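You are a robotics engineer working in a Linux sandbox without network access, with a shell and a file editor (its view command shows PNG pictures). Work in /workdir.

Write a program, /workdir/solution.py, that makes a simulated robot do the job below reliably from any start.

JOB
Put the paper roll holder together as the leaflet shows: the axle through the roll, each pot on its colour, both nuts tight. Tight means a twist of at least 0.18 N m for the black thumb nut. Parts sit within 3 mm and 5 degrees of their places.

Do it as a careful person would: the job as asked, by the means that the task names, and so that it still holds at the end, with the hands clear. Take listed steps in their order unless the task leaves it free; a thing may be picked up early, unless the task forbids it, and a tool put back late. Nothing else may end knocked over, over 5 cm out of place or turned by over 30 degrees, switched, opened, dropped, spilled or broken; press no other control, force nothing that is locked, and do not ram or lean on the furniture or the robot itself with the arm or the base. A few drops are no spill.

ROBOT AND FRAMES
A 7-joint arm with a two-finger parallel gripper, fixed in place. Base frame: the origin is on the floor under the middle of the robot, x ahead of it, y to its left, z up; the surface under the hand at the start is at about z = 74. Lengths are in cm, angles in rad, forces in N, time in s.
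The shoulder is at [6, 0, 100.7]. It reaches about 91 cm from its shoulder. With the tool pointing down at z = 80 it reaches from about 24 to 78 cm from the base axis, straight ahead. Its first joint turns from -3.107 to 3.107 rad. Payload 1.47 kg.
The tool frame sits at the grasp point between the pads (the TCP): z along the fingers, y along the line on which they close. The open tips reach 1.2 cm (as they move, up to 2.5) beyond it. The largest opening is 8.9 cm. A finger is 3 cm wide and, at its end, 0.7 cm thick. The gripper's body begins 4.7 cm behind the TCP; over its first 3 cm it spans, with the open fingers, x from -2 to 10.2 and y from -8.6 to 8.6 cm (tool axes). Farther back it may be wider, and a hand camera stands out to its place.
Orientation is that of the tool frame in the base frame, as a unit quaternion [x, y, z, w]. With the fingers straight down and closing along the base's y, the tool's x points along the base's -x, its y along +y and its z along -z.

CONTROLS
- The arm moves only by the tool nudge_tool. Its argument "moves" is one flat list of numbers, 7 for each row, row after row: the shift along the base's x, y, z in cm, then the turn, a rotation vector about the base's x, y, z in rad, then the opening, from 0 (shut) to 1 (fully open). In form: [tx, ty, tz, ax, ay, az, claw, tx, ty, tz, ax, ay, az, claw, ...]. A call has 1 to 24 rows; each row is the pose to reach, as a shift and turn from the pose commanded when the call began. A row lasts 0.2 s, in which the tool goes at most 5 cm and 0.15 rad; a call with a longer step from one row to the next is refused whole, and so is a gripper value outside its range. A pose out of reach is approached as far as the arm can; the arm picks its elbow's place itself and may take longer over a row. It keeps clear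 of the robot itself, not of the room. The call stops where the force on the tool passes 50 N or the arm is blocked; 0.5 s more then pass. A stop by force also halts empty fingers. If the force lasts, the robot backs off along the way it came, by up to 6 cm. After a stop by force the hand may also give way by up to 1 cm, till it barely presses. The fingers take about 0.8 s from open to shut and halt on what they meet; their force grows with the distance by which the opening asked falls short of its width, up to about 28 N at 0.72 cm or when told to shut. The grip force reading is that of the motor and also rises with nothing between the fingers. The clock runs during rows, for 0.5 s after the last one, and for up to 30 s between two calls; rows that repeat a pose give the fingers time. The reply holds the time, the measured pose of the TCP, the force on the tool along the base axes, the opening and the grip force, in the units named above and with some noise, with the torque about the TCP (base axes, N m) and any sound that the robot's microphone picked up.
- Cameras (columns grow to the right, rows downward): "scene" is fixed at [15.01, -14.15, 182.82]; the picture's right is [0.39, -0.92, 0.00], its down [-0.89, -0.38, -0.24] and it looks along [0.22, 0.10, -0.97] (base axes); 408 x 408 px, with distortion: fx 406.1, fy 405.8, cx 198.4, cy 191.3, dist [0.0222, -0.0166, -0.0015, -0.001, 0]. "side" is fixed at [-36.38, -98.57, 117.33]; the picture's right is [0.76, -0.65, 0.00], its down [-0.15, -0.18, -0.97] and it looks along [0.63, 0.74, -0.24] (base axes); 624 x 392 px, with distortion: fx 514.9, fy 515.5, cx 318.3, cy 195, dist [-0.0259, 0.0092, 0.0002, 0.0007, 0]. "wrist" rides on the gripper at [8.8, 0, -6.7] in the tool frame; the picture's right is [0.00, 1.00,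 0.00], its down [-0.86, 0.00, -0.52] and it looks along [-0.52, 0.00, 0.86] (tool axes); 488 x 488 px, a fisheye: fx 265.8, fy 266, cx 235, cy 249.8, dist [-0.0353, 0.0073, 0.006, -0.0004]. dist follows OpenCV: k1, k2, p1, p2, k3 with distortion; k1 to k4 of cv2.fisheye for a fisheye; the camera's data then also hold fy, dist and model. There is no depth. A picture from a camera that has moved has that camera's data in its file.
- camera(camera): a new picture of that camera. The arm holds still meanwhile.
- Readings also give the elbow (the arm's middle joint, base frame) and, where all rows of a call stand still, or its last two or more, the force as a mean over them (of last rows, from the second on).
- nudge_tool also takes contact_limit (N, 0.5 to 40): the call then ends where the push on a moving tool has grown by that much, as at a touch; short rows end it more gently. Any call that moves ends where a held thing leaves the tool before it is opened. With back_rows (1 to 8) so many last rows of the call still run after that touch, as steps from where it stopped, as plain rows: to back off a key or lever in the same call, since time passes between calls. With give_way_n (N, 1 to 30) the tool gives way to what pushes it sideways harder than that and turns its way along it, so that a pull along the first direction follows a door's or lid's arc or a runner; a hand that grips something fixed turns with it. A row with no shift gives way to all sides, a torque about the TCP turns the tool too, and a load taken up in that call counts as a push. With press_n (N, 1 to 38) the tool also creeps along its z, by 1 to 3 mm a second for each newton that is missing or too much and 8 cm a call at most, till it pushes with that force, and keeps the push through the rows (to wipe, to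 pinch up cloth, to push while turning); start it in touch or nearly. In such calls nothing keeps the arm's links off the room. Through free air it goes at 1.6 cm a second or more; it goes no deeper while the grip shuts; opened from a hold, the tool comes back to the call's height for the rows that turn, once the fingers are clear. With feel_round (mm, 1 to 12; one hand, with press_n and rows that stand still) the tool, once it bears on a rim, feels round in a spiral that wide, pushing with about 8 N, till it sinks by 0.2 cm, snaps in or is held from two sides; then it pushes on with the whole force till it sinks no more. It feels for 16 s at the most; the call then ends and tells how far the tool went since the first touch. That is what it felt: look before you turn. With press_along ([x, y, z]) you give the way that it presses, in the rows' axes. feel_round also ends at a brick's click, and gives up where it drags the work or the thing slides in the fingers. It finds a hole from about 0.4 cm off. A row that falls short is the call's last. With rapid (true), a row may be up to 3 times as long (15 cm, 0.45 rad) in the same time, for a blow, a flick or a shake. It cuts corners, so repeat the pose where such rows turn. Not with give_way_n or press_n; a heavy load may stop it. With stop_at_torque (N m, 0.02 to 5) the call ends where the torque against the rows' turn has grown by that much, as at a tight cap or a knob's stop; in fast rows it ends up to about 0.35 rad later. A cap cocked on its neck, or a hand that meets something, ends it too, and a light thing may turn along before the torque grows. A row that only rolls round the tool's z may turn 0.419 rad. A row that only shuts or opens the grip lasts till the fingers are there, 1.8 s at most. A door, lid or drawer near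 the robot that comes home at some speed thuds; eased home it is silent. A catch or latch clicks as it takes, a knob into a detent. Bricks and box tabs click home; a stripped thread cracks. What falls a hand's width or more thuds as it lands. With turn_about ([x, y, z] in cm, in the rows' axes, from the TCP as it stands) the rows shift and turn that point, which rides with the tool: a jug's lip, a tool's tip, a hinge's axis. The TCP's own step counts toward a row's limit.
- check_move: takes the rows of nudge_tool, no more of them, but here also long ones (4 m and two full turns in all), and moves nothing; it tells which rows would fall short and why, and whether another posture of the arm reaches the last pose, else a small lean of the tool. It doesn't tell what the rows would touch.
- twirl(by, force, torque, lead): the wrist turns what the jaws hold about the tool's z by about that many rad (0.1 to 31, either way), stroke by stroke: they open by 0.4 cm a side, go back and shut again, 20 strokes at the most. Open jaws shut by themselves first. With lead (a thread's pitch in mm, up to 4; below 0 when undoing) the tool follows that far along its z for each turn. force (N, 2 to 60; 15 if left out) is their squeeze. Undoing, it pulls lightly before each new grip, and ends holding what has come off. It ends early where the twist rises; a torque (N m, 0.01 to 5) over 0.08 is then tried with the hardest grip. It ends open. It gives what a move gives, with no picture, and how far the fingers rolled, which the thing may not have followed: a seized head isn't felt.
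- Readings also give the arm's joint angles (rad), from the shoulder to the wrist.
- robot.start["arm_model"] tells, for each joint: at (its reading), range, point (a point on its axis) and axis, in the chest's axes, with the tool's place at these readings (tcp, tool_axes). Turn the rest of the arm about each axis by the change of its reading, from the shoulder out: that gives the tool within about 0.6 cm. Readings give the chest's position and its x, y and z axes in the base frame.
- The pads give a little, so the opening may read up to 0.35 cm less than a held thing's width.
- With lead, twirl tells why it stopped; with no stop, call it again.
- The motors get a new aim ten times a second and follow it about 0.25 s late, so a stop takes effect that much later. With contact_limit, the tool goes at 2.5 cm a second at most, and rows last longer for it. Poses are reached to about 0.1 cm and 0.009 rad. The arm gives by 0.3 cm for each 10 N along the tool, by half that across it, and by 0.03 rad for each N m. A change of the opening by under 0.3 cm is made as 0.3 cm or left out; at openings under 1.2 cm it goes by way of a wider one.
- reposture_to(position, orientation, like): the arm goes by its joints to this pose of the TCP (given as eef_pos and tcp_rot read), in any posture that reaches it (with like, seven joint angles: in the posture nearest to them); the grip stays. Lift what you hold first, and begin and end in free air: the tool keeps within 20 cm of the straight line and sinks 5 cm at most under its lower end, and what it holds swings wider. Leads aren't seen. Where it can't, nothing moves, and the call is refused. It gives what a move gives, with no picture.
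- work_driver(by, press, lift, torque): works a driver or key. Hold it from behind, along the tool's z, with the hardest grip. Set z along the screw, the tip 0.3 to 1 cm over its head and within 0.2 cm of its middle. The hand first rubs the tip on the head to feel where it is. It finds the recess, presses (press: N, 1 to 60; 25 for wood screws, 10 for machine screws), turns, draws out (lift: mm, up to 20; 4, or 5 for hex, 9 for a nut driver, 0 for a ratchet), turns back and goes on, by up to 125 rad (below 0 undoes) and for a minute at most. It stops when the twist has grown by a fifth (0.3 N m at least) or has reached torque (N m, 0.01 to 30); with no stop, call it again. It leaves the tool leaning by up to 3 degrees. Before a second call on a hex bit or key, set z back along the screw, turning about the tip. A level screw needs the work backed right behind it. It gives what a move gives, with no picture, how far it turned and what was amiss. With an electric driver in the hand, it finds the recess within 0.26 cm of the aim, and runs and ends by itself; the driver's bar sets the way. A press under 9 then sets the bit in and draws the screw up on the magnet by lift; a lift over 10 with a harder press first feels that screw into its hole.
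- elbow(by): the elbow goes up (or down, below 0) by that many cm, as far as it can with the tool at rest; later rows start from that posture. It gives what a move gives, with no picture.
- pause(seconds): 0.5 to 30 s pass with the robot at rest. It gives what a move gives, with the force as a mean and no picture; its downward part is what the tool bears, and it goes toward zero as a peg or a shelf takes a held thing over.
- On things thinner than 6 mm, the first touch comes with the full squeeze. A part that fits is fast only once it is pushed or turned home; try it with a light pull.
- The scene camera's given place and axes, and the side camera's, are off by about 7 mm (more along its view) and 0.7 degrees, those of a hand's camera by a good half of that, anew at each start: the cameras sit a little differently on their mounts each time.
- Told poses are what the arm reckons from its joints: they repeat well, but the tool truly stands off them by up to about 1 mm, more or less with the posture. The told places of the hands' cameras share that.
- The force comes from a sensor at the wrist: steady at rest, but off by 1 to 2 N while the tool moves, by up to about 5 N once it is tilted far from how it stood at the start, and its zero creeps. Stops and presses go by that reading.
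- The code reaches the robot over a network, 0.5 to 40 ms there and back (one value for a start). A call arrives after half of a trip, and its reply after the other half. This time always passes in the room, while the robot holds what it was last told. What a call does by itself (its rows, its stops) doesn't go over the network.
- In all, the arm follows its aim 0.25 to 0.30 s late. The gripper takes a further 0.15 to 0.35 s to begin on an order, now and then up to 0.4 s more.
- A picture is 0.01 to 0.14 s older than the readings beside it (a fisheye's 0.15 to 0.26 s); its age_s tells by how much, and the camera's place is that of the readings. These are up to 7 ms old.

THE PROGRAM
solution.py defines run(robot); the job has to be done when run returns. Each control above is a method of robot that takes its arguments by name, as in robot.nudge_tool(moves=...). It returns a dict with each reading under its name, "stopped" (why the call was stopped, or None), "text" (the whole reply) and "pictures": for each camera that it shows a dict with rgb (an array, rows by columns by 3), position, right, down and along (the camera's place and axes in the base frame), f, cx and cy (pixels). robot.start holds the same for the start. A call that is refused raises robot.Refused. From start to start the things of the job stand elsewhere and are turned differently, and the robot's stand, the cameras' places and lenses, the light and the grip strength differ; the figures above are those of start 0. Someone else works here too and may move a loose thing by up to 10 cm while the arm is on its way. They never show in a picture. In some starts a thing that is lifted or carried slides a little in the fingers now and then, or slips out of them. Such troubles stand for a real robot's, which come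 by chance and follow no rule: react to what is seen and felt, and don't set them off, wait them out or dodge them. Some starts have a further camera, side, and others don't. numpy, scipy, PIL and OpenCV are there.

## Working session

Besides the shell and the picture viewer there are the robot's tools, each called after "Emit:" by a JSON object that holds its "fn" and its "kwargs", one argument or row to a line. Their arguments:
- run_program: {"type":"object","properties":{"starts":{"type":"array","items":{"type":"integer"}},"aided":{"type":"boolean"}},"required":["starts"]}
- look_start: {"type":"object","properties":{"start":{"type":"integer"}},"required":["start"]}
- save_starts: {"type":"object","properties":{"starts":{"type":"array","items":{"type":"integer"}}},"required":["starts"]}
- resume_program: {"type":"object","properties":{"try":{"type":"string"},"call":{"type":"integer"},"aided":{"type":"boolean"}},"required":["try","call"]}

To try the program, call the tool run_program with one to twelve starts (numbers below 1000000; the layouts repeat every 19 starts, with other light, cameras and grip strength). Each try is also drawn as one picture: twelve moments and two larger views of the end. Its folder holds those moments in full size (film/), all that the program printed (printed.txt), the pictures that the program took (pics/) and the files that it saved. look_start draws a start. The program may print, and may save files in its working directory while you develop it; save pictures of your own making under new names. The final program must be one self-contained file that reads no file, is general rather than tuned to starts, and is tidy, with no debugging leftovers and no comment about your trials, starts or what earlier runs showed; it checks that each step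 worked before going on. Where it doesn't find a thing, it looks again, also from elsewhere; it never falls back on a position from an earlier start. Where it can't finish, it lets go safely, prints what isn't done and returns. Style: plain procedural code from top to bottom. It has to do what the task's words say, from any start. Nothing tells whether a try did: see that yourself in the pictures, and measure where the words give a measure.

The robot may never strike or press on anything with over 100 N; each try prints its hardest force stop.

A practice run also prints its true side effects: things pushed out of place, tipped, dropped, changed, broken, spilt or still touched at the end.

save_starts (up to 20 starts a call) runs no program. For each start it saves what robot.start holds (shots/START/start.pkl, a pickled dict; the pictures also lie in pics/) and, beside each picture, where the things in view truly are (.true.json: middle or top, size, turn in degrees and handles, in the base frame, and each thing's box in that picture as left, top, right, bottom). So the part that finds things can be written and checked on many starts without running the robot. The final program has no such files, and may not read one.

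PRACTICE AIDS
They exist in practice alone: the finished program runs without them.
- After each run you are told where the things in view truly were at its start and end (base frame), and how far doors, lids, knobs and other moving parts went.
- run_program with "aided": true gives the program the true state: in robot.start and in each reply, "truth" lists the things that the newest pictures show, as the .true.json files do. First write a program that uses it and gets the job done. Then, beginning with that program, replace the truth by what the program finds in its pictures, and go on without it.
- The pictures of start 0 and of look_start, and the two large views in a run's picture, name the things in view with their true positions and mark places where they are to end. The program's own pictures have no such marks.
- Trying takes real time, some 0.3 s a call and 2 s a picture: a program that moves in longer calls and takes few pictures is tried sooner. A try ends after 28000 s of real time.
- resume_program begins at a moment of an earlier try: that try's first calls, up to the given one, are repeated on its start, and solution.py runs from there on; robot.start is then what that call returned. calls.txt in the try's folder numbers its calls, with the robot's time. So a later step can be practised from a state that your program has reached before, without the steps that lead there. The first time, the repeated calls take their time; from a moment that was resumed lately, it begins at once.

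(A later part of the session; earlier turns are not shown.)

```bash
cd /workdir; cat src/s3_*.py src/s4_*.py
```

```text
# ---------------------------------------------------------------- pictures

def camera_pose(picture):
    """A camera's pose as the robot tells it."""
    pose = shift(*picture["position"])
    pose[:3, :3] = np.transpose([picture["right"], picture["down"], picture["along"]])
    return pose


def camera_of(view):
    """The hand camera's pose for a picture, with the measured error of its mount taken out."""
    return view["told"] @ state["mount"]


def project(view, points):
    """Pixels of points in the hand camera's fisheye picture."""
    camera = camera_of(view)
    local = (points - camera[:3, 3]) @ camera[:3, :3]
    radius = np.hypot(local[..., 0], local[..., 1]) + 1e-9
    angle = np.minimum(np.arctan2(radius, local[..., 2]), 1.4)
    scale = angle * np.polyval(view["lens"], angle * angle) / radius
    return local[..., :2] * scale[..., None] * view["focal"] + view["centre"]


def sample(image, pixels):
    """An image's values between its pixels; zero outside it."""
    flat = pixels.reshape(-1, 2)
    grid = np.resize(flat, (len(flat) // 1024 + 1, 1024, 2)).astype(np.float32)
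    values = cv2.remap(image, grid, None, cv2.INTER_LINEAR)
    return values.reshape(-1, *image.shape[2:])[:len(flat)].reshape(*pixels.shape[:-1], *image.shape[2:])


def ramp(values, zero, one):
    return np.clip((values - zero) / (one - zero), 0, 1)


def paint_maps(view, rgb):
    """For each paint, how well each pixel matches it, after taking out the colour cast."""
    free = view["free"] > 0.5
    soft = cv2.GaussianBlur(rgb, (0, 0), 0.8) + 1
    pixels = soft[free & (soft.max(axis=2) > 40) & (soft.max(axis=2) < 240)][::5]
    chroma, cast = np.log(pixels / pixels.mean(axis=1, keepdims=True)), np.zeros(3)
    for tolerance in (0.3, 0.15):
        grey = np.ptp(chroma - cast, axis=1) < tolerance
        if grey.sum() > 100:
            cast = np.median(chroma[grey], axis=0)
    state["casts"].append(cast)
    gain = np.exp(-np.median(state["casts"], axis=0)).astype(np.float32)
    hue, strength, light = cv2.split(cv2.cvtColor(soft * gain, cv2.COLOR_RGB2HSV))
    hue = (hue + 60) % 360 - 60
    strength *= ramp(light, 6, 16)

    def band(low, high, least):
        return (ramp(hue, low - 3, low + 3) * ramp(hue, high + 3, high - 3)
                * ramp(strength, least - 0.06, least + 0.06))

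    yellow = band(34, 72, 0.38) * ramp(strength + 0.02 * (hue - 40), 0.58, 0.7)
    greyness = ramp(strength, 0.3, 0.16)
    level = np.log(light + 8)
    size = int(np.clip(2.2 * view["focal"][0] / max(camera_of(view)[2, 3] - state["table"], 8), 7, 61)) | 1
    hollow = cv2.morphologyEx(level, cv2.MORPH_BLACKHAT, np.ones((size, size)))
    wood = band(19, 62, 0.2) * (1 - yellow)
    white = ramp(strength, 0.24, 0.14) * ramp(light / np.percentile(light[free], 97), 0.5, 0.75)
    white = cv2.morphologyEx(cv2.erode(white, np.ones((3, 3))), cv2.MORPH_CLOSE, np.ones((2 * size + 1,) * 2))
    slope = np.hypot(*[length(cv2.Sobel(np.log(soft + 12), -1, *order)) for order in ((1, 0), (0, 1))])
    maps = [band(-25, 17, 0.33), yellow, band(80, 148, 0.32), band(207, 255, 0.32), band(150, 200, 0.28), wood,
            white, ramp(hollow, 0.08, 0.5) * np.maximum(greyness, ramp(light, 45, 25)),
            ramp(slope / np.median(slope[free]), 2.0, 6.0)]
    return {paint: image.astype(np.float32) for paint, image in zip(PAINTS, maps)}


def make_view(picture, tool, opening):
    view = {"told": camera_pose(picture), "tool": tool, "lens": np.r_[picture["dist"][::-1], 1],
            "focal": np.array([picture["f"], picture["fy"]]), "centre": np.array([picture["cx"], picture["cy"]])}
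    rgb = picture["rgb"].astype(np.float32)
    rows, columns = np.indices(rgb.shape[:2])
    free = np.hypot(columns - picture["cx"], rows - picture["cy"]) < 0.97 * picture["f"]
    free = (free & (rows < picture["cy"] + 0.57 * picture["f"])).astype(np.uint8)
    for part in hand_parts(round(opening, 1))[:8]:
        hull = cv2.convexHull(project(view, carry(tool, part)).astype(np.int32))
        cv2.fillConvexPoly(free, hull, 0)
    margin = 7 if state["calibrated"] else 41
    view["free"] = cv2.erode(free, np.ones((margin, margin)), borderValue=1).astype(np.float32)
    view["free"][:3], view["free"][:, :3], view["free"][:, -3:] = 0, 0, 0
    view["paints"] = paint_maps(view, rgb)
    view["image"] = cv2.GaussianBlur(np.sqrt(rgb + 10), (0, 0), 0.6)
    view["grain"] = np.median(length(np.diff(view["image"], axis=1))[view["free"][:, 1:] > 0]) + 0.02
    return view


def take_view():
    """A picture of the hand camera, once the arm has come to rest."""
    state["reading"] = state["robot"].pause(seconds=0.5)
    picture = state["robot"].camera(camera="wrist")["pictures"]["wrist"]
    return make_view(picture, tool_pose(), state["reading"]["opening"])


def known_in(view):
    """Poses of the things on the table and in the hand when a picture was taken."""
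    return {**places, **{name: view["tool"] @ grip for name, grip in held.items()}}


def unhidden(eye, points, things, but):
    """Which points none of the things hides from an eye."""
    seen, sights = np.ones(len(points), bool), points - eye
    for name, pose in things.items():
        centre = pose[:3, 3] - eye
        share = np.clip(sights @ centre / (sights * sights).sum(axis=1), 0, 1)
        near = seen & (length(share[:, None] * sights - centre) < MODELS[name]["radius"])
        if name in but or not near.any():
            continue
        planes = MODELS[name]["solids"][0]
        start = planes[:, :3] @ carry(inverse(pose), eye) + planes[:, 3] + (0.2 if name in SUPPORTS else -0.05)
        rate = sights[near] @ pose[:3, :3] @ planes[:, :3].T + 1e-9
        cross = -start / rate
        seen[near] = (np.where(rate < 0, cross, 0).max(axis=1).clip(0)
                      > np.where(rate > 0, cross, 1).min(axis=1).clip(None, 1))
    return seen


def in_sight(view, points, but):
    """Which points show in a picture, as far as the hand and the other known things tell."""
    seen = sample(view["free"], project(view, points)) > 0.99
    seen[seen] = unhidden(camera_of(view)[:3, 3], points[seen], known_in(view), but)
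    return seen


def edges_in(view, name, pose, by_paint):
    """The model's edge samples that show in a picture, with their pixels and outward pixel normals."""
    edges = MODELS[name]["edges"].copy()
    sights = carry(inverse(pose), camera_of(view)[:3, 3]) - edges[:, :3]
    one, other = (sights * edges[:, 6:9]).sum(axis=1) > 0, (sights * edges[:, 9:12]).sum(axis=1) > 0
    edges[(one != other) & (edges[:, 13] == PAINTS.index("dark")), 12] = BLACK
    if by_paint:
        edges = edges[(one != other) & (edges[:, 13] >= 0)]
    else:
        edges = edges[((edges[:, 12] >= SHARP) & (one | other)) | ((edges[:, 12] == ROUND) & (one != other))]
    edges = placed(edges, pose)
    edges = edges[in_sight(view, edges[:, :3], [name])]
    points = edges[:, :3]
    pixels = project(view, points)
    along = unit(project(view, points + 0.01 * edges[:, 3:6]) - pixels)
    normals = along[:, ::-1] * (1, -1)
    outward = project(view, points + 0.01 * (edges[:, 6:9] + edges[:, 9:12])) - pixels
    normals *= np.where(((outward * normals).sum(axis=1) < 0) | (edges[:, 12] == MOUTH), -1, 1)[:, None]
    return edges, pixels, normals


def peaks(response, offsets, reach):
    """For each row the offset and the height of its best peak, nearer ones being preferred."""
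    before, middle, after = response[:, :-2], response[:, 1:-1], response[:, 2:]
    tops = middle * (middle >= before) * (middle >= after)
    best = np.arange(len(tops)), (tops * np.exp(-(offsets[1:-1] / reach) ** 2)).argmax(axis=1)
    bend = np.minimum(before[best] - 2 * middle[best] + after[best], -1e-9)
    fraction = np.clip(0.5 * (before[best] - after[best]) / bend, -1, 1)
    return offsets[1:-1][best[1]] + fraction * (offsets[1] - offsets[0]), tops[best]


def paint_steps(view, edges, pixels, normals, reach):
    """Where along each normal the thing's paint ends, and how clearly."""
    offsets = np.arange(-14, 15) * max(reach / 9, 0.5)
    lines = pixels[:, None] + offsets[:, None] * normals[:, None]
    profile = np.zeros(lines.shape[:2])
    for paint in np.unique(edges[:, 13]):
        profile[edges[:, 13] == paint] = sample(view["paints"][PAINTS[int(paint)]], lines[edges[:, 13] == paint])
    sums = np.cumsum(profile, axis=1)
    response = (2 * sums[:, 4:-4] - sums[:, :-8] - sums[:, 8:]) / 4
    free = sample(view["free"], lines) > 0.99
    response *= free[:, 2:-6] & free[:, 7:-1]
    offset, height = peaks(response, offsets[4:-4] + (offsets[1] - offsets[0]) / 2, 1.5 * reach)
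    return offset, ramp(height, 0.15, 0.6)


def picture_steps(view, edges, pixels, normals, reach):
    """Where along each normal the picture has an edge, and how clearly."""
    offsets = np.arange(-reach - 1.5, reach + 1.6, 0.375)
    lines = pixels[:, None] + offsets[:, None] * normals[:, None]
    along = (normals[:, ::-1] * (1, -1))[:, None]
    profile = sum(sample(view["image"], lines + side * along) for side in (-1.5, -0.5, 0.5, 1.5)) / 4
    steps = profile[:, 4:] - profile[:, :-4]
    steps[edges[:, 12] >= MOUTH] = steps[edges[:, 12] >= MOUTH].clip(0)
    offset, height = peaks(length(steps), offsets[2:-2], reach)
    return offset, ramp(height / view["grain"], 1.5, 4.0)


def pixels_per_cm(view, pose):
    return view["focal"][0] / max(gap(camera_of(view), pose), 8)


def constraints(view, name, pose, reach, by_paint):
    """Edge points, how a shift of each moves it across its edge in pixels, the offsets found and weights."""
    edges, pixels, normals = edges_in(view, name, pose, by_paint)
    points = edges[:, :3]
    offset, clear = (paint_steps if by_paint else picture_steps)(view, edges, pixels, normals, reach)
    slopes = np.stack([((project(view, points + 0.01 * axis) - pixels) * normals).sum(axis=1) * 100
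                       for axis in (X, Y, Z)], axis=1)
    scale = max(0.4, reach / (2 if by_paint else 3.5))
    return points, slopes, offset, clear / (1 + (offset / scale) ** 2) / (2.5 * scale) ** 2


def stages(view, name, pose, rough):
    """The reach in pixels of each round of a fit, and whether it goes by paint; rough is the doubt in cm."""
    scale = pixels_per_cm(view, pose)
    by_paint = rough >= 1 and kind_of(name) not in ("nut", "axle")
    coarse = [(max(3.0, share * rough * scale), by_paint) for share in (1, 1, 0.6, 0.35, 0.2) if share * rough > 0.25]
    return coarse + [(max(reach, cm * scale), False) for reach, cm in ((3, 0.25), (2, 0.15), (1.5, 0.1), (1.5, 0.07))]


def fit(name, guess, views, doubt, rough, frame=np.eye(4)):
    """The pose near a guess at which a model's edges best match the pictures.

    doubt tells how far the guess may be off: three shifts and three turns, in the axes of frame.
    """
    axes = np.kron(np.eye(2), frame[:3, :3])
    prior = axes @ np.diag(1 / np.square(doubt)) @ axes.T
    pose = guess
    for rounds in zip(*[stages(view, name, guess, rough) for view in views]):
        matrix = prior + np.diag([2.0] * 3 + [2.0 * MODELS[name]["radius"] ** 2] * 3)
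        pull = prior @ np.r_[(guess - pose)[:3, 3], turn_of(guess @ inverse(pose))]
        for view, (reach, by_paint) in zip(views, rounds):
            points, slopes, offset, weight = constraints(view, name, pose, reach, by_paint)
            rows = np.c_[slopes, np.cross(points - pose[:3, 3], slopes)]
            matrix += rows.T @ (weight[:, None] * rows)
            pull += rows.T @ (weight * offset)
        step = np.linalg.solve(matrix, pull)
        pose = moved(pose, step[:3], step[3:])
    return pose


def agreement(name, pose, views):
    """The share of a model's edges that the pictures bear out, and their number less those they don't."""
    cloud = MODELS[name]["cloud"]
    inside = carry(pose, 0.7 * cloud[::len(cloud) // 40 + 1] + 0.3 * cloud.mean(axis=0))
    good, count, painted = 0.0, 0, [0.0]
    for view in views:
        near = max(0.9, 0.07 * pixels_per_cm(view, pose))
        edges, pixels, normals = edges_in(view, name, pose, False)
        offset, clear = picture_steps(view, edges, pixels, normals, 1.5 * near)
        good += (clear * ramp(abs(offset), 1.5 * near, 0.5 * near)).sum()
        count += len(edges)
        if kind_of(name) not in ("nut", "axle", "roll"):
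            pixels = project(view, inside[in_sight(view, inside, [name])])
            painted += list(sample(view["paints"][MODELS[name]["paint"]], pixels))
    paint = 1.0 if kind_of(name) in ("nut", "axle", "roll") else ramp(np.mean(painted), 0.1, 0.55)
    return paint * good / max(count, 40), paint * good - 0.45 * count


def calibrate(views, rough, height_doubt=1.0):
    """Fits the base and the error of the camera's mount together, and with them the table's height."""
    first = places["base"]
    slack = np.zeros((len(views), 3))
    prior = 1 / np.square([3, 3, height_doubt, 0.002, 0.002, 0.1] + [0.7] * 3 + [0.012] * 3 + [0.03] * slack.size)
    for rounds in zip(*[stages(view, "base", first, rough) for view in views]):
        base = places["base"]
        matrix = np.diag(prior)
        pull = prior * np.r_[(first - base)[:3, 3], turn_of(first @ inverse(base)),
                             -state["mount"][:3, 3], -turn_of(state["mount"]), -slack.ravel()]
        for index, (view, (reach, by_paint)) in enumerate(zip(views, rounds)):
            points, slopes, offset, weight = constraints(view, "base", moved(base, slack[index]), reach, by_paint)
            camera = camera_of(view)
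            rows = np.zeros((len(points), len(prior)))
            rows[:, :12] = np.c_[slopes, np.cross(points - base[:3, 3], slopes), -slopes @ view["told"][:3, :3],
                                 -np.cross(points - camera[:3, 3], slopes) @ view["told"][:3, :3]]
            rows[:, 12 + 3 * index:15 + 3 * index] = slopes
            matrix += rows.T @ (weight[:, None] * rows)
            pull += rows.T @ (weight * offset)
        step = np.linalg.solve(matrix, pull)
        places["base"] = moved(base, step[:3], step[3:6])
        state["mount"] = moved(state["mount"], step[6:9], step[9:12])
        slack += step[12:].reshape(-1, 3)
    state["table"] = places["base"][2, 3] - BASE_THICK


# ---------------------------------------------------------------- finding things

LEVEL = (3, 3, 0.01, 0.001, 0.001, 0.3)     # doubts for a fit: the thing lies flat at a known height,
FLAT = (3, 3, 0.5, 0.001, 0.001, 0.3)       # at some height,
FREE = (3, 3, 1.0, 0.5, 0.5, 0.5)           # or it may lie in any way
GOOD = 0.48                                 # the share of its edges that a thing must show


def level_at(points):
    """The height of the table, or of the board that lies on it, under each point."""
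    levels = np.full(len(points), state["table"])
    for name in SUPPORTS:
        if name in places:
            local = carry(inverse(places[name]), points)
            levels[(abs(local[:, :2]) < MODELS[name]["corners"].max(axis=0)[:2]).all(axis=1)] = places[name][2, 3]
    return levels


def rests(name):
    """The usual ways in which a thing lies on a surface at z = 0, each with the turn after which it repeats."""
    on_side, on_face = turn(PI / 2 * X), turn(PI / 2 * Y)
    return {
        "base": [(shift(z=BASE_THICK), 2 * PI)],
        "board": [(shift(z=BOARD_THICK), PI)],
        "leaflet": [(shift(), 2 * PI)],
        "pot": [(shift(z=POT_HEIGHT / 2), 0), (shift(z=POT_RADIUS) @ on_side, PI)],
        "cheek": [(shift(z=CHEEK_HEIGHT / 2 - BOARD_SLOT_DEPTH), PI),
                  (shift(z=CHEEK_THICK / 2) @ on_face, PI), (shift(z=CHEEK_WIDTH / 2) @ on_side, PI)],
        "roll": [(shift(z=ROLL_RADIUS - 0.6), PI), (shift(z=ROLL_RADIUS), PI)],
        "axle": [(shift(z=AXLE_RADIUS + 1), PI), (shift(z=AXLE_RADIUS), PI)],
        "bar": [(shift(z=BAR_THICK / 2 + 0.8), PI), (shift(z=BAR_THICK / 2), PI)],
        "nut": [(shift(z=NUT_HEIGHT / 2), 0), (shift(z=NUT_RADIUS) @ on_side, PI)],
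    }[kind_of(name)]


def probes(name, rest):
    """Groups of points round a resting thing, each with a paint and a weight: above 0 where it should show."""
    model = MODELS[name]
    cloud = carry(rest, model["cloud"])
    cloud = cloud[np.random.default_rng(0).permutation(len(cloud))[:30]]
    corners = carry(rest, model["corners"])
    middle, half = (corners.max(axis=0) + corners.min(axis=0)) / 2, np.ptp(corners, axis=0) / 2
    inside = middle + (cloud - middle) * (1 - np.clip(half / 4, 0.3, 1.0) / half)
    footprint = corners[ConvexHull(corners[:, :2]).vertices, :2]
    border = np.vstack([edge((*a, 0), (*b, 0), out, out, 0.2) for a, b, out in sides(footprint)])
    border = border[np.linspace(0, len(border), 24, endpoint=False).astype(int)]
    outline = border[:, :3] + Z * middle[2]
    outside = outline + 1.2 * border[:, 6:9]
    if name == "leaflet":
        inside, outside = [cloud + (cloud - cloud.mean(axis=0)) * share for share in (-0.1, 0.15)]
    groups = [(inside, model["paint"], 1.0), (outside, model["paint"], -0.7)]
    if name == "base":
        groups += [(carry(rest, np.c_[circle(1.2, x, RECESS_Y, 4), np.full(4, -0.5)]), colour, 0.5)
                   for colour, x in RECESS_X.items()]
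    if kind_of(name) == "nut":
        groups += [(outline, "edge", 0.7), (outside, "edge", -0.5)]
    if name == "axle":
        groups = [(inside, "wood", 0.5), (outline, "edge", 1.0), (outside, "edge", -0.5)]
    return middle, half, groups


def paint_at(views, paint, points, least=False):
    """The paint at points: its mean, or its least, over the pictures that show them."""
    values, seen = [], []
    for view in views:
        pixels = project(view, points)
        values.append(sample(view["paints"][paint], pixels))
        seen.append(sample(view["free"], pixels) > 0.5)
    values, seen = np.array(values), np.array(seen)
    if least:
        return np.where(seen.any(axis=0), np.where(seen, values, 1).min(axis=0), 0.4)
    return ((values * seen).sum(axis=0) + 0.06) / (seen.sum(axis=0) + 0.2)


def taken(name, points):
    """Which points lie in another known thing."""
    result = np.zeros(len(points), bool)
    for other, pose in places.items():
        if other != name and (other in SUPPORTS) == (name in SUPPORTS) and {name, other} != {"axle", "roll"}:
            result |= distance_to(other, pose, points) < (6 if name in SUPPORTS else 0.3)
    return result


def sweep(name, views, centre, radius, count):
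    """The resting poses within radius of a centre that best match the paints in the pictures."""
    model, found = MODELS[name], []
    for rest, period in rests(name):
        middle, half, groups = probes(name, rest)
        steps = np.clip(half[:2] / 3, 0.4, 2.0)
        grid = np.stack(np.meshgrid(*[np.arange(-radius, radius, step) for step in steps], 0), axis=-1).reshape(-1, 3)
        grid = grid[length(grid) < radius]
        for yaw in np.arange(0, period + 1e-6, np.clip(1.6 * steps.min() / half[:2].max(), 0.05, PI / 6)):
            if name == "leaflet" and np.cos(yaw - bearing(shift(*centre))) < 0.6:
                continue
            spin = turn(yaw * Z)
            spots = carry(spin, grid) + centre
            spots[:, 2] = state["table"] if name in SUPPORTS + ["leaflet"] else level_at(spots)
            tests = spots[:, None] + carry(spin, groups[0][0][:3])
            spots = spots[paint_at(views, model["paint"], tests).mean(axis=1) > (0.12 if name in NUTS else 0.4)]
            spots = spots[~taken(name, spots + middle)]
            if len(spots):
                score = sum(weight * paint_at(views, paint, spots[:, None] + carry(spin, points),
                                              weight < 0).mean(axis=1) for points, paint, weight in groups)
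                for _ in range(count):
                    best = score.argmax()
                    found.append((score[best], shift(*spots[best]) @ spin @ rest))
                    score[length(spots - spots[best]) < 2.5] = -9
    poses = []
    for score, pose in sorted(found, key=lambda entry: -entry[0]):
        if score > 0.1 and len(poses) < count and all(gap(pose, other) > 0.6 * model["radius"] + 1 for other in poses):
            poses.append(pose)
    return poses


def other_ways(name, pose):
    """Poses at the same place from which to try again: the thing's rests, and leaning ones."""
    kind, at = kind_of(name), shift(*pose[:3, 3])
    if kind in ("pot", "nut"):
        return [at] + [at @ turn(yaw * Z) @ turn(lean * X) for lean, turns in ((PI / 2, 4), (PI / 4, 6))
                       for yaw in np.arange(turns) * (PI if lean > 1 else 2 * PI) / turns]
    if kind == "cheek":
        return [at @ turn(yaw * Z) @ turn(lean * Y) @ turn(roll * X) for yaw in np.arange(8) * PI / 4
                for lean in (0, 0.5, 1.1) for roll in (0, PI / 2) if lean or yaw < PI]
    if kind in ("roll", "axle", "bar"):
        return [pose @ turn(pitch * Y) @ turn(roll * X) for pitch in (-0.3, -0.12, 0.12, 0.3)
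                for roll in ((0, PI / 4, PI / 2, -PI / 4) if kind == "bar" else (0,))]
    return []


def flips(name):
    """Half turns that leave a thing's outline almost as it was."""
    return {"pot": [turn(PI * X)], "cheek": [turn(PI * axis) for axis in (X, Y, Z)]}.get(kind_of(name), [])


def clearest(views, name, pose):
    """The three nearest pictures that show a thing."""
    points = carry(pose, MODELS[name]["cloud"][::5])
    worth = [in_sight(view, points, [name]).mean() * pixels_per_cm(view, pose) for view in views]
    return [views[index] for index in np.argsort(worth)[::-1][:3]]


def best_fit(name, starts, views, doubt, rough, frame=np.eye(4)):
    """The best of the fits from several starts, with its share and merit."""
    fits = [fit(name, start, views, doubt, rough, frame) for start in starts]
    fits = [pose for pose in fits if not taken(name, pose[None, :3, 3])[0]]
    return max([(pose, *agreement(name, pose, views)) for pose in fits], key=lambda entry: entry[2],
               default=(None, 0.0, -np.inf))


def settled(name, pose):
    """The pose tipped into the nearest way of lying flat."""
    up, axis = pose[2, :3], round_axis(name)
    ups = [X, Y, Z, -X, -Y, -Z] if axis is None else [axis, -axis, unit(up - (up @ axis) * axis)]
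    up = pose[:3, :3] @ max(ups, key=lambda direction: direction @ up)
    return moved(pose, 0, unit(np.cross(up, Z)) * np.arccos(min(up[2], 1)))


def polish(name, starts, views, doubt, rough):
    """The best fit from the starts, tried again flipped and a little aside in case it took one edge for another."""
    best = best_fit(name, starts, views, doubt, rough)
    changes = [way * size * np.eye(6)[index] for index, size in enumerate((0.3, 0.3, 0.3, 0.2, 0.2))
               for way in (-1, 1) if doubt[index] > size]
    for rough in () if best[0] is None else (0.7, 0) if doubt == FREE else (0,):
        ways = [moved(best[0] @ flip, change[:3], change[3:])
                for flip in [np.eye(4)] + flips(name) for change in [np.zeros(6)] + changes]
        best = max(best, best_fit(name, ways, views, doubt, rough), key=lambda entry: entry[2])
    return best


def rather(plain, other, margin):
    """The plainer of two fits, unless the other is clearly better."""
    return other if other[1] > plain[1] + margin and other[2] > plain[2] else plain


def flat_fit(name, guess, views, rough):
    """The best fit of a thing lying flat, at the height of one of its rests if that does about as well."""
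    flat = polish(name, [settled(name, guess)], views, FLAT, rough)
    if flat[0] is None:
        return flat
    corners, starts = MODELS[name]["corners"], []
    for rest, _ in rests(name):
        rise = level_at(flat[0][None, :3, 3])[0] + rest[2, 3] - flat[0][2, 3]
        if abs(rise) < 0.6 and abs(np.ptp(corners @ rest[2, :3]) - np.ptp(corners @ flat[0][2, :3])) < 0.2:
            starts.append(moved(flat[0], rise * Z))
    return rather(polish(name, starts, views, LEVEL, 0), flat, 0.12)


def refine(name, guess, views, enough=0.8, rough=1.2):
    """The pose, share and merit of a thing near a guess; with less than enough, other ways to lie are tried."""
    views = clearest(views, name, guess)
    if name in SUPPORTS + ["leaflet"]:
        starts = [guess @ shift(*aside) for aside in ((0, 0), (-3, 0), (3, 0), (0, -3), (0, 3))]
        return best_fit(name, starts, views, LEVEL, 2 * rough)
    flat = flat_fit(name, guess, views, rough)
    if flat[1] >= enough:
        return flat
    free = polish(name, [guess] + other_ways(name, guess), views, FREE, rough)
    if free[0] is None:
        return flat
    flat = max(flat, flat_fit(name, free[0], views, 0), key=lambda entry: entry[2])
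    return rather(flat, free, 0.06 if abs(free[0] - settled(name, free[0])).max() > 0.12 else 0.2)


def afloat(name, pose):
    """How far a thing is above whatever it could lie on."""
    points = carry(pose, MODELS[name]["cloud"])
    return (points[:, 2] - level_at(points)).min()


def search(name, views, centre, radius, wanted=1):
    """The likeliest poses of a thing within radius of a centre, the best first."""
    starts = sweep(name, views, centre, radius, wanted + (8 if name in NUTS + ["axle"] else 2))
    found = [refine(name, start, views, 0) for start in starts]
    if sum(share > 0.75 for _, share, _ in found) < wanted:
        found[:wanted + 1] = [refine(name, start, views) for start in starts[:wanted + 1]]
    found = [(share - 0.3 * (name in NUTS and abs(afloat(name, pose)) > 0.4)
              - 0.2 * sum(gap(pose, miss) < 2 for miss in state["misses"]), pose)
             for pose, share, _ in found if share > 0.35]
    poses = []
    for _, pose in sorted(found, key=lambda entry: -entry[0]):
        if all(gap(pose, other) > 1.5 for other in poses):
            poses.append(pose)
    return poses
```

```bash
cd /workdir; cat src/s5_*.py src/s6_*.py
```

```text
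# ---------------------------------------------------------------- looking

def viewpoint(target, yaw, tilt, distance):
    """The tool pose at which the hand camera looks at a point from a distance."""
    return shift(*target) @ tool_down(yaw, tilt) @ shift(*-carry(state["eye"], distance * Z))


def look_down(angles, reach=50):
    """Pictures from high above the table, at these bearings."""
    views = []
    for angle in angles:
        spot = carry(shift(*SHOULDER[:2], state["table"]) @ turn(angle * Z), reach * X)
        if travel(viewpoint(spot, angle, 0.54, 47)):
            views.append(take_view())
    return views


def look_at(target, count=2, distance=20, but=(), earlier=()):
    """Close pictures of a point, from sides that differ from each other and from those of earlier pictures."""
    options = list(product(np.arange(12) * PI / 6, (0.0, 0.35, 0.7, -0.3), (0, 9)))
    poses = np.array([viewpoint(target, yaw, tilt, distance + more) for yaw, tilt, more in options])
    eyes = (poses @ state["eye"])[:, :3, 3]
    costs = np.array([0.6 * abs(tilt) + 0.15 * more for _, tilt, more in options])
    costs += [0 if unhidden(eye, np.array([target]), places, but)[0] else 3 for eye in eyes]
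    views = []
    for _ in range(count):
        total = costs + [0.25 * length(turn_of(pose @ inverse(state["aim"]))) for pose in poses]
        for view in [*earlier, *views]:
            total += 3 * ramp(length(unit(eyes - target) - unit(camera_of(view)[:3, 3] - target)), 0.8, 0)
        free = (pose for pose in poses[total.argsort()] if room_at(pose) > 2.5 and posture_for(pose) is not None)
        if any(travel(pose) for pose in islice(free, 4)):
            views.append(take_view())
    return views


def set_place(name, pose):
    """Enters where a thing is, a round one with its y axis level; what is mounted on the base goes with that."""
    axis = round_axis(name)
    if axis is not None:
        pose = pose @ turn(np.arctan2(-pose[2, 1], pose[2, :3] @ np.cross(axis, Y)) * axis)
    if name == "base":
        places.update({part: pose @ inverse(places[name]) @ places[part] for part in state["mounted"]})
    places[name] = pose


def recheck(name, views):
    """Measures a thing's place on its level again; tells whether it shows about where it was thought to be."""
    doubt = (0.3, 0.3, 0.003, 0.001, 0.001, 0.015)
    pose, share, _ = max([best_fit(name, [places[name]], views, doubt, rough) for rough in (0, 1.0)],
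                         key=lambda entry: entry[2])
    if share > GOOD - 0.08:
        set_place(name, pose)
    return share > GOOD - 0.08


def measure(name, guess):
    """Takes close pictures round a guess and enters the poses of the thing and its neighbours, if it is there."""
    spot = guess[:3, 3]
    views = look_at(spot, 2, max(20, 10 + 1.2 * MODELS[name]["radius"]), [name])
    if not views:
        return False
    for other in list(places):
        near = distance_to(other, places[other], spot[None])[0] < 8
        if near and other not in [name, "leaflet"] + state["mounted"]:
            recheck(other, views)
    best = refine(name, guess, views)
    if best[1] < 0.7:
        best = max([best] + [refine(name, start, views) for start in sweep(name, views, spot, 3, 1)],
                   key=lambda entry: entry[2])
    if best[1] > GOOD:
        set_place(name, best[0])
    return best[1] > GOOD


def locate(name):
    """Measures where a thing lies; if it is not where it was, looks for it nearby and then all over the table."""
    if name in places and measure(name, places[name]):
        return
    spots = [places[other][:3, 3] for other in [name] + SUPPORTS[::-1] if other in places]
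    if name not in SUPPORTS:
        places.pop(name, None)
    for spot in spots:
        views = look_at(spot, 3, 32)
        if views and any(measure(name, guess) for guess in search(name, views, spot, 32)[:2]):
            return
    views = look_down(bearing(places["base"]) + np.linspace(-1.05, 1.05, 7), 58)
    if not (views and any(measure(name, guess) for guess in search(name, views, places["base"][:3, 3], 80)[:3])):
        raise Stuck("the %s is not to be seen" % name)


def find_base():
    """Finds the base from high above; gives the pictures of the table round it."""
    start = bearing(state["aim"])
    for aside in (0, -0.9, 0.9, -1.8, 1.8):
        views = look_down([start + aside], 45)
        for guess in sweep("base", views, SHOULDER, 85, 1) if views else []:
            places["base"] = guess
            side = 1 if start + aside < bearing(guess) else -1
            views += look_down(bearing(guess) + side * np.linspace(-0.72, 0.72, 5))
            calibrate(views, 3)
            if agreement("base", places["base"], views)[0] > 0.6:
                return views
            places.clear()
            state.update(mount=np.eye(4), table=TABLE)
    raise Stuck("the base is not to be seen")


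def touch_base():
    """The height of the base's top, felt with the shut finger tips."""
    spot = places["base"][:3, 3]
    pose = shift(*spot) @ shift(z=tip_reach(0)) @ tool_down(bearing(places["base"]) + PI / 2)
    set_opening(0)
    height = spot[2]
    if travel(moved(pose, 4 * Z)):
        if not move(moved(pose, 0.7 * Z), 0.6, contact_limit=4) and move(moved(pose, -0.7 * Z), 0.08, contact_limit=3):
            state["reading"] = state["robot"].pause(seconds=0.5)
            height = tool_pose()[2, 3] - tip_reach(0)
        move_by(6 * Z)
    set_opening(FULL_OPENING)
    return height


def enter(names, views, radius):
    """Searches the pictures for things of one sort and enters those that show."""
    for name, pose in zip(names, search(names[0], views, places["base"][:3, 3], radius, len(names))):
        set_place(name, pose)


def survey():
    """Finds the base, sets the camera right by it, and enters roughly where all else is."""
    views = find_base()
    enter(["leaflet"], views, 45)
    if "leaflet" not in places:
        enter(["leaflet"], views + look_down(bearing(places["base"]) + np.array([-0.25, 0.25]), 64), 55)
    close = look_at(places["base"][:3, 3], 3, 28)
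    calibrate(views + close, 1)
    places["base"][2, 3] = touch_base()
    calibrate(views + close, 0, 0.01)
    state["calibrated"] = True
    for name in ("bar", "roll"):
        enter([name], views, 70)
        if name not in places:
            locate(name)
    middle = shift(*between(places["bar"], places["roll"], 0.5)[:2, 3], state["table"])
    for name in ("roll board", "axle"):
        guess = middle @ turn(heading(places["bar"][:3, 0]) * Z) @ rests(name)[0][0]
        pose = refine(name, moved(guess, BOARD_THICK * Z * (name == "axle")), views, 0)[0]
        if pose is not None:
            set_place(name, pose)
    enter(["parts board"], views, 70)
    if "parts board" in places:
        views = views[1:] + look_at(places["parts board"][:3, 3], 3, 32)
        recheck("parts board", views)
    for names in [[name] for name in POTS] + [CHEEKS, NUTS]:
        enter(names, views, 70)
    state["holes"] = [places[name] for name in CHEEKS if name in places]


# ---------------------------------------------------------------- taking hold and putting down
# A grip is a thing's pose in the tool frame. A goal is a thing's pose together with the
# step that leads from there back to where its straight way in begins.

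PLAY = 0.5          # the gap between an open finger and the thing
STAND_OFF = 6.0     # how far back the hand begins and ends its way to a grip
MOST_LEAN = 1.1


@lru_cache(maxsize=None)
def grips(name):
    """The ways to hold a thing, the plainest first: grip, width between the pads, cost."""
    every, few = sorted(range(-11, 13), key=abs), (0, 1, -1, 2, -2)
    corners = [(x, 1.95) for x in (0.6, -0.6, 1.1, -1.1)]
    # Cost, width, quarter turns about the thing's z, pitches in 15 degree steps, and the point
    # of the thing that is gripped with its x and z between the pads.
    rows = {
        "pot": [(0, 2 * POT_RADIUS, (0,), every, 0.8 * Z, [(0, 0.3), (0, 1.1)])],
        "cheek": [(0, CHEEK_THICK, (1, 3), every, 1.0 * Z, [(0, 0), (0, 1.4)]),
                  (0.8, CHEEK_WIDTH, (0, 2), every, 2.0 * Z, [(0, 0.5), (0, 1.85)] + corners)],
        "roll": [(0, 2 * ROLL_RADIUS, (0,), few, 1.5 * X, [(0, 0.6), (0, 1.4)])],
        "axle": [(0, 2 * AXLE_RADIUS, (0,), (2,), -2.6 * X, [(0, 1.6)]),
                 (2, 2 * AXLE_RADIUS, (0,), (0, 1), -2.6 * X, [(0, 1.2), (0, 2.0), (0.8, 2.1)])],
        "bar": [(0, BAR_WIDTH, (0,), few, 2 * X, [(0, 1.5), (0, 2.15)])],
        "nut": [(0, 2 * NUT_RADIUS, (0,), every[:13], 0 * Z, [(0, 2.1), (0, 1.6)] + corners)],
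    }[kind_of(name)]
    result = []
    for cost, width, quarters, pitches, point, spots in rows:
        for quarter, pitch, (rank, (x, z)) in product(quarters, pitches, enumerate(spots)):
            grip = shift(x, 0, z) @ inverse(shift(*point) @ tool_down(quarter * PI / 2, pitch * PI / 12))
            if distance_to(name, grip, hand_cloud(width + 2 * PLAY)).min() > 0.35:
                result.append((grip, width, cost + 0.04 * abs(pitch) + 0.25 * rank))
    return result


def holds(name, goals, grip, facing=None):
    """The tool poses that give a grip on a thing at any of the goals, and a rough cost of each."""
    poses = np.array([pose for pose, _ in goals])
    tools = (poses[:, None] @ symmetries(name) @ inverse(grip)).reshape(-1, 4, 4)
    lean, roll = np.arccos(np.clip(-tools[:, 2, 2], -1, 1)), abs(tools[:, 2, 1])
    costs = lean + 2 * roll - 0.1 * (tools[:, :2, 0] * unit(tools[:, :2, 3] - SHOULDER[:2])).sum(axis=1) + 0.1
    if facing is not None:
        costs += 1.5 * length(tools[:, :3, 0] - facing)
    return tools, np.where((lean < MOST_LEAN) & (roll < 0.55), costs, np.inf)


def strain(name, tool, width, lead):
    """What it costs that the hand has little room at a tool pose and on its ways; infinite if it has none."""
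    ends = [tool, tool @ shift(z=-STAND_OFF), moved(tool, lead)]
    hand = hand_cloud(width + 2 * PLAY)
    if not all(within_reach(pose) for pose in ends):
        return np.inf
    if clearance(carry(tool, np.vstack([hand, hand_parts(round(width, 1))[0]])), [name]) < 0.15:
        return np.inf
    way = [tool @ shift(z=-0.8), tool @ shift(z=-3), moved(tool, lead / 2)] + ends[1:]
    room = clearance(np.vstack([carry(pose, hand) for pose in way]), [name])
    if room < 0.2 or any(posture_for(pose) is None for pose in ends):
        return np.inf
    return 2.5 * max(0.0, 0.7 - room)


def best_hold(name, goals, grip, width, limit=np.inf, facing=None):
    """The cheapest tool pose below a limit for a grip at any of the goals: cost, pose and the goal's index."""
    tools, costs = holds(name, goals, grip, facing)
    best = (limit, None, None)
    for index in costs.argsort():
        if costs[index] >= best[0]:
            break
        which = index // len(symmetries(name))
        cost = costs[index] + strain(name, tools[index], width, goals[which][1])
        if cost < best[0] - 1e-6:
            best = (cost, tools[index], which)
    return best


def plan(name, pose, goals, choices):
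    """The best grip that suits both a thing's pose and one of the goals: grip, width, tool pose, goal's index."""
    start = [(pose, 5 * Z)]
    least = [[holds(name, ends, grip)[1].min() for ends in (start, goals)] for grip, _, _ in choices]
    best, bound = None, np.inf
    for (grip, width, cost), (take, put) in sorted(zip(choices, least), key=lambda pair: pair[0][2] + sum(pair[1])):
        if cost + take + put >= bound:
            break
        take, tool, _ = best_hold(name, start, grip, width, bound - cost - put)
        if tool is not None:
            put, end, which = best_hold(name, goals, grip, width, bound - cost - take)
            if end is not None:
                best, bound = (grip, width, tool, which), cost + take + put
    return best


def goals_on(anchor, goals):
    """Goals that are given in another thing's frame, in the robot's frame."""
    return [(places[anchor] @ pose, places[anchor][:3, :3] @ lead) for pose, lead in goals]


def load():
    """The name of the thing between the fingers."""
    return next(iter(held))


def holding():
    return bool(held) and state["reading"]["opening"] > 0.6 * state["width"]


def regauge(view):
    """Looks whether the load has slid in the fingers, and if so enters how it sits now."""
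    name, tool = load(), view["tool"]
    pose, corners = tool @ held[name], MODELS[name]["corners"]
    starts = [moved(pose, 0.15 * tool[:3, :3] @ aside) for aside in (0 * X, X, Z, -X, -Z)]
    same = best_fit(name, starts, [view], (0.1, 0.03, 0.1, 0.003, 0.015, 0.003), 0, tool)
    if same[1] < 0.8:
        starts = [tool @ moved(inverse(tool) @ moved(pose, -fall * Z), 0, spin * Y)
                  for fall in np.arange(0, 3, 0.35) for spin in np.arange(-3, 4) * 0.11]
        slid = best_fit(name, starts, [view], (1, 0.03, 1, 0.003, 0.3, 0.003), 0.3, tool)
        if rather(same, slid, 0.2) is slid and slid[1] > GOOD:
            if length(carry(slid[0], corners) - carry(pose, corners)).max() > 0.45:
                change = inverse(tool) @ slid[0] @ inverse(held[name])
                held.update({part: change @ grip for part, grip in held.items()})


def pick(name, grip, width, tool):
    """Takes a thing, after a last look at it, and lifts it clear."""
    set_opening(width + 2 * PLAY)
    if not travel(tool @ shift(z=-STAND_OFF)):
        raise Stuck("there is no way to the %s" % name)
    before = places[name]
    pose, share, _ = best_fit(name, [before], [take_view()], (0.1, 0.1, 0.003, 0.001, 0.001, 0.003), 0)
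    if share < 0.3 or gap(pose, before) > 0.35:
        raise Stuck("the %s has moved" % name)
    tool = pose @ inverse(before) @ tool
    if move(tool @ shift(z=-4)) or move(tool, 0.5, contact_limit=6):
        raise Stuck("the hand met something on its way to the %s" % name)
    if not -0.7 < set_opening(0) - width < 0.35:
        set_opening(width + 2 * PLAY)
        if name in NUTS:
            state["misses"].append(places.pop(name))
        raise Stuck("the fingers missed the %s" % name)
    if name in ("roll", "axle", "bar") and "roll board" in places:
        state["homes"].setdefault(name, inverse(places["roll board"]) @ pose)
    state["width"], state["origin"], held[name] = width, tool, grip
    del places[name]
    if name == "roll":
        held["axle"] = inverse(tool) @ pose @ inverse(before) @ places.pop("axle")
    if move_by(2 * Z, 0.7) or move_by(2 * Z) or not holding():
        raise Stuck("the %s did not come up" % name)
    regauge(take_view())


def bring(anchor, goals, facing=None):
    """Carries the load to where its way in begins and looks there; gives the tool's pose at the goal."""
    for visit in range(4):
        ends = goals_on(anchor, goals)
        _, tool, which = best_hold(load(), ends, held[load()], state["width"], facing=facing)
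        if tool is None:
            break
        hover = moved(tool, ends[which][1])
        near = gap(hover, state["aim"]) < 1.2 and length(turn_of(hover @ inverse(state["aim"]))) < 0.06
        arrived = not move(hover, 1.0) if near else travel(hover)
        if not (arrived and holding()):
            break
        if near and visit:
            return tool
        view = take_view()
        regauge(view)
        if not recheck(anchor, [view]) and anchor in ("base", "roll"):
            locate(anchor)
        goals, facing = [goals[which]], tool[:3, 0]
    raise Stuck("the %s did not get to its place" % load())


def lower(tool, depth):
    """Lowers the load until it bears; gives how much too high it then is."""
    if not move(moved(tool, (depth + 0.5) * Z), 0.5, contact_limit=5):
        move(moved(tool, -0.3 * Z), 0.2, contact_limit=5)
    if not holding():
        raise Stuck("the %s slipped out" % load())
    return tool_pose()[2, 3] - tool[2, 3]


def release():
    """Lets the load go where it is and draws the hand back."""
    for name in list(held):
        set_place(name, state["aim"] @ held.pop(name))
    set_opening(state["width"] + 2 * PLAY)
    move(state["aim"] @ shift(z=-STAND_OFF), 1.5)


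def free_spots(name):
    """Two flat places with room for a thing, as an anchor and a pose on it; near the robot if possible."""
    spots = [("base", shift(x, -3)) for x in (0, -4, 4)]
    spots += [("parts board", shift(x, y)) for x in (-9, -3, 3, 9) for y in (-7, 0, 7) if "parts board" in places]
    rated = []
    for anchor, spot in spots:
        pose = places[anchor] @ spot @ shift(z=1.5)
        rooms = [distance_to(other, places[other], pose[None, :3, 3])[0]
                 for other in places if other not in SUPPORTS + [name]]
        room = min(rooms + [gap(pose, hole) - 1 for hole in state["holes"]], default=20) - MODELS[name]["radius"]
        if room > 1 or kind_of(name) in ("roll", "axle", "bar"):
            rated.append((min(room, 7) - 0.15 * abs(length((pose[:3, 3] - SHOULDER)[:2]) - 45), anchor, spot))
    return [entry[1:] for entry in sorted(rated, key=lambda entry: -entry[0])[:2]]


def stops(name, spot):
    """Goals at which a thing can be left on a flat spot; a nut that is let go a little tipped falls flat."""
    if name in NUTS:
        ways = [turn(tip * X) for tip in (0, PI / 12, PI / 6)]
    else:
        ways = [rest @ flip for rest, _ in rests(name) for flip in [np.eye(4)] + flips(name)]
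        ways = [way for way in ways if way[2, 2] > -0.5]
    result = []
    for way, yaw in product(ways, np.arange(12) * PI / 6):
        pose = turn(yaw * Z) @ way
        height = 0.05 - carry(pose, MODELS[name]["corners"])[:, 2].min() + 0.3 * (name in NUTS)
        result.append((spot @ moved(pose, height * Z), 3 * Z))
    return result


def parking(name):
    """Where a thing can be left for a while, as anchors with goals; a long one goes back to its own rest."""
    homes = [("roll board", [(state["homes"][name], 4 * Z)])] if name in state["homes"] else []
    return homes + [(anchor, stops(name, spot)) for anchor, spot in free_spots(name)]


def put_down(anchor, goals):
    lower(bring(anchor, goals), 0.3)
    release()


def rearrange(name, goals, choices):
    """Lays a thing down elsewhere in such a way that it can be taken to one of its goals from there."""
    for anchor, ends in parking(name):
        for _ in range(min(len(ends), 14)):
            way = plan(name, places[name], goals_on(anchor, ends), grips(name))
            if way is None:
                break
            if name in NUTS or plan(name, places[anchor] @ ends[way[3]][0], goals, choices):
                pick(name, *way[:3])
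                return put_down(anchor, ends if name in NUTS else [ends[way[3]]])
            del ends[way[3]]
    raise Stuck("there is no room to take hold of the %s" % name)


def free_hand():
    """After a mishap: puts the load down, or notes where it fell, and draws the hand back."""
    if holding():
        for anchor, ends in parking(load()):
            with suppress(Stuck):
                if holding():
                    return put_down(anchor, ends)
    if holding():
        travel(moved(state["origin"], 4 * Z))
        move_by(-30 * Z, 0.5, contact_limit=4)
        return release()
    for name in list(held):
        pose = state["aim"] @ held.pop(name)
        pose[2, 3] = level_at(pose[None, :3, 3])[0] + rests(name)[-1][0][2, 3]
        set_place(name, pose)
        set_opening(state["width"] + 2 * PLAY)
    if room_at(state["aim"]) < 2:
        move(state["aim"] @ shift(z=-STAND_OFF), 1.5)
```

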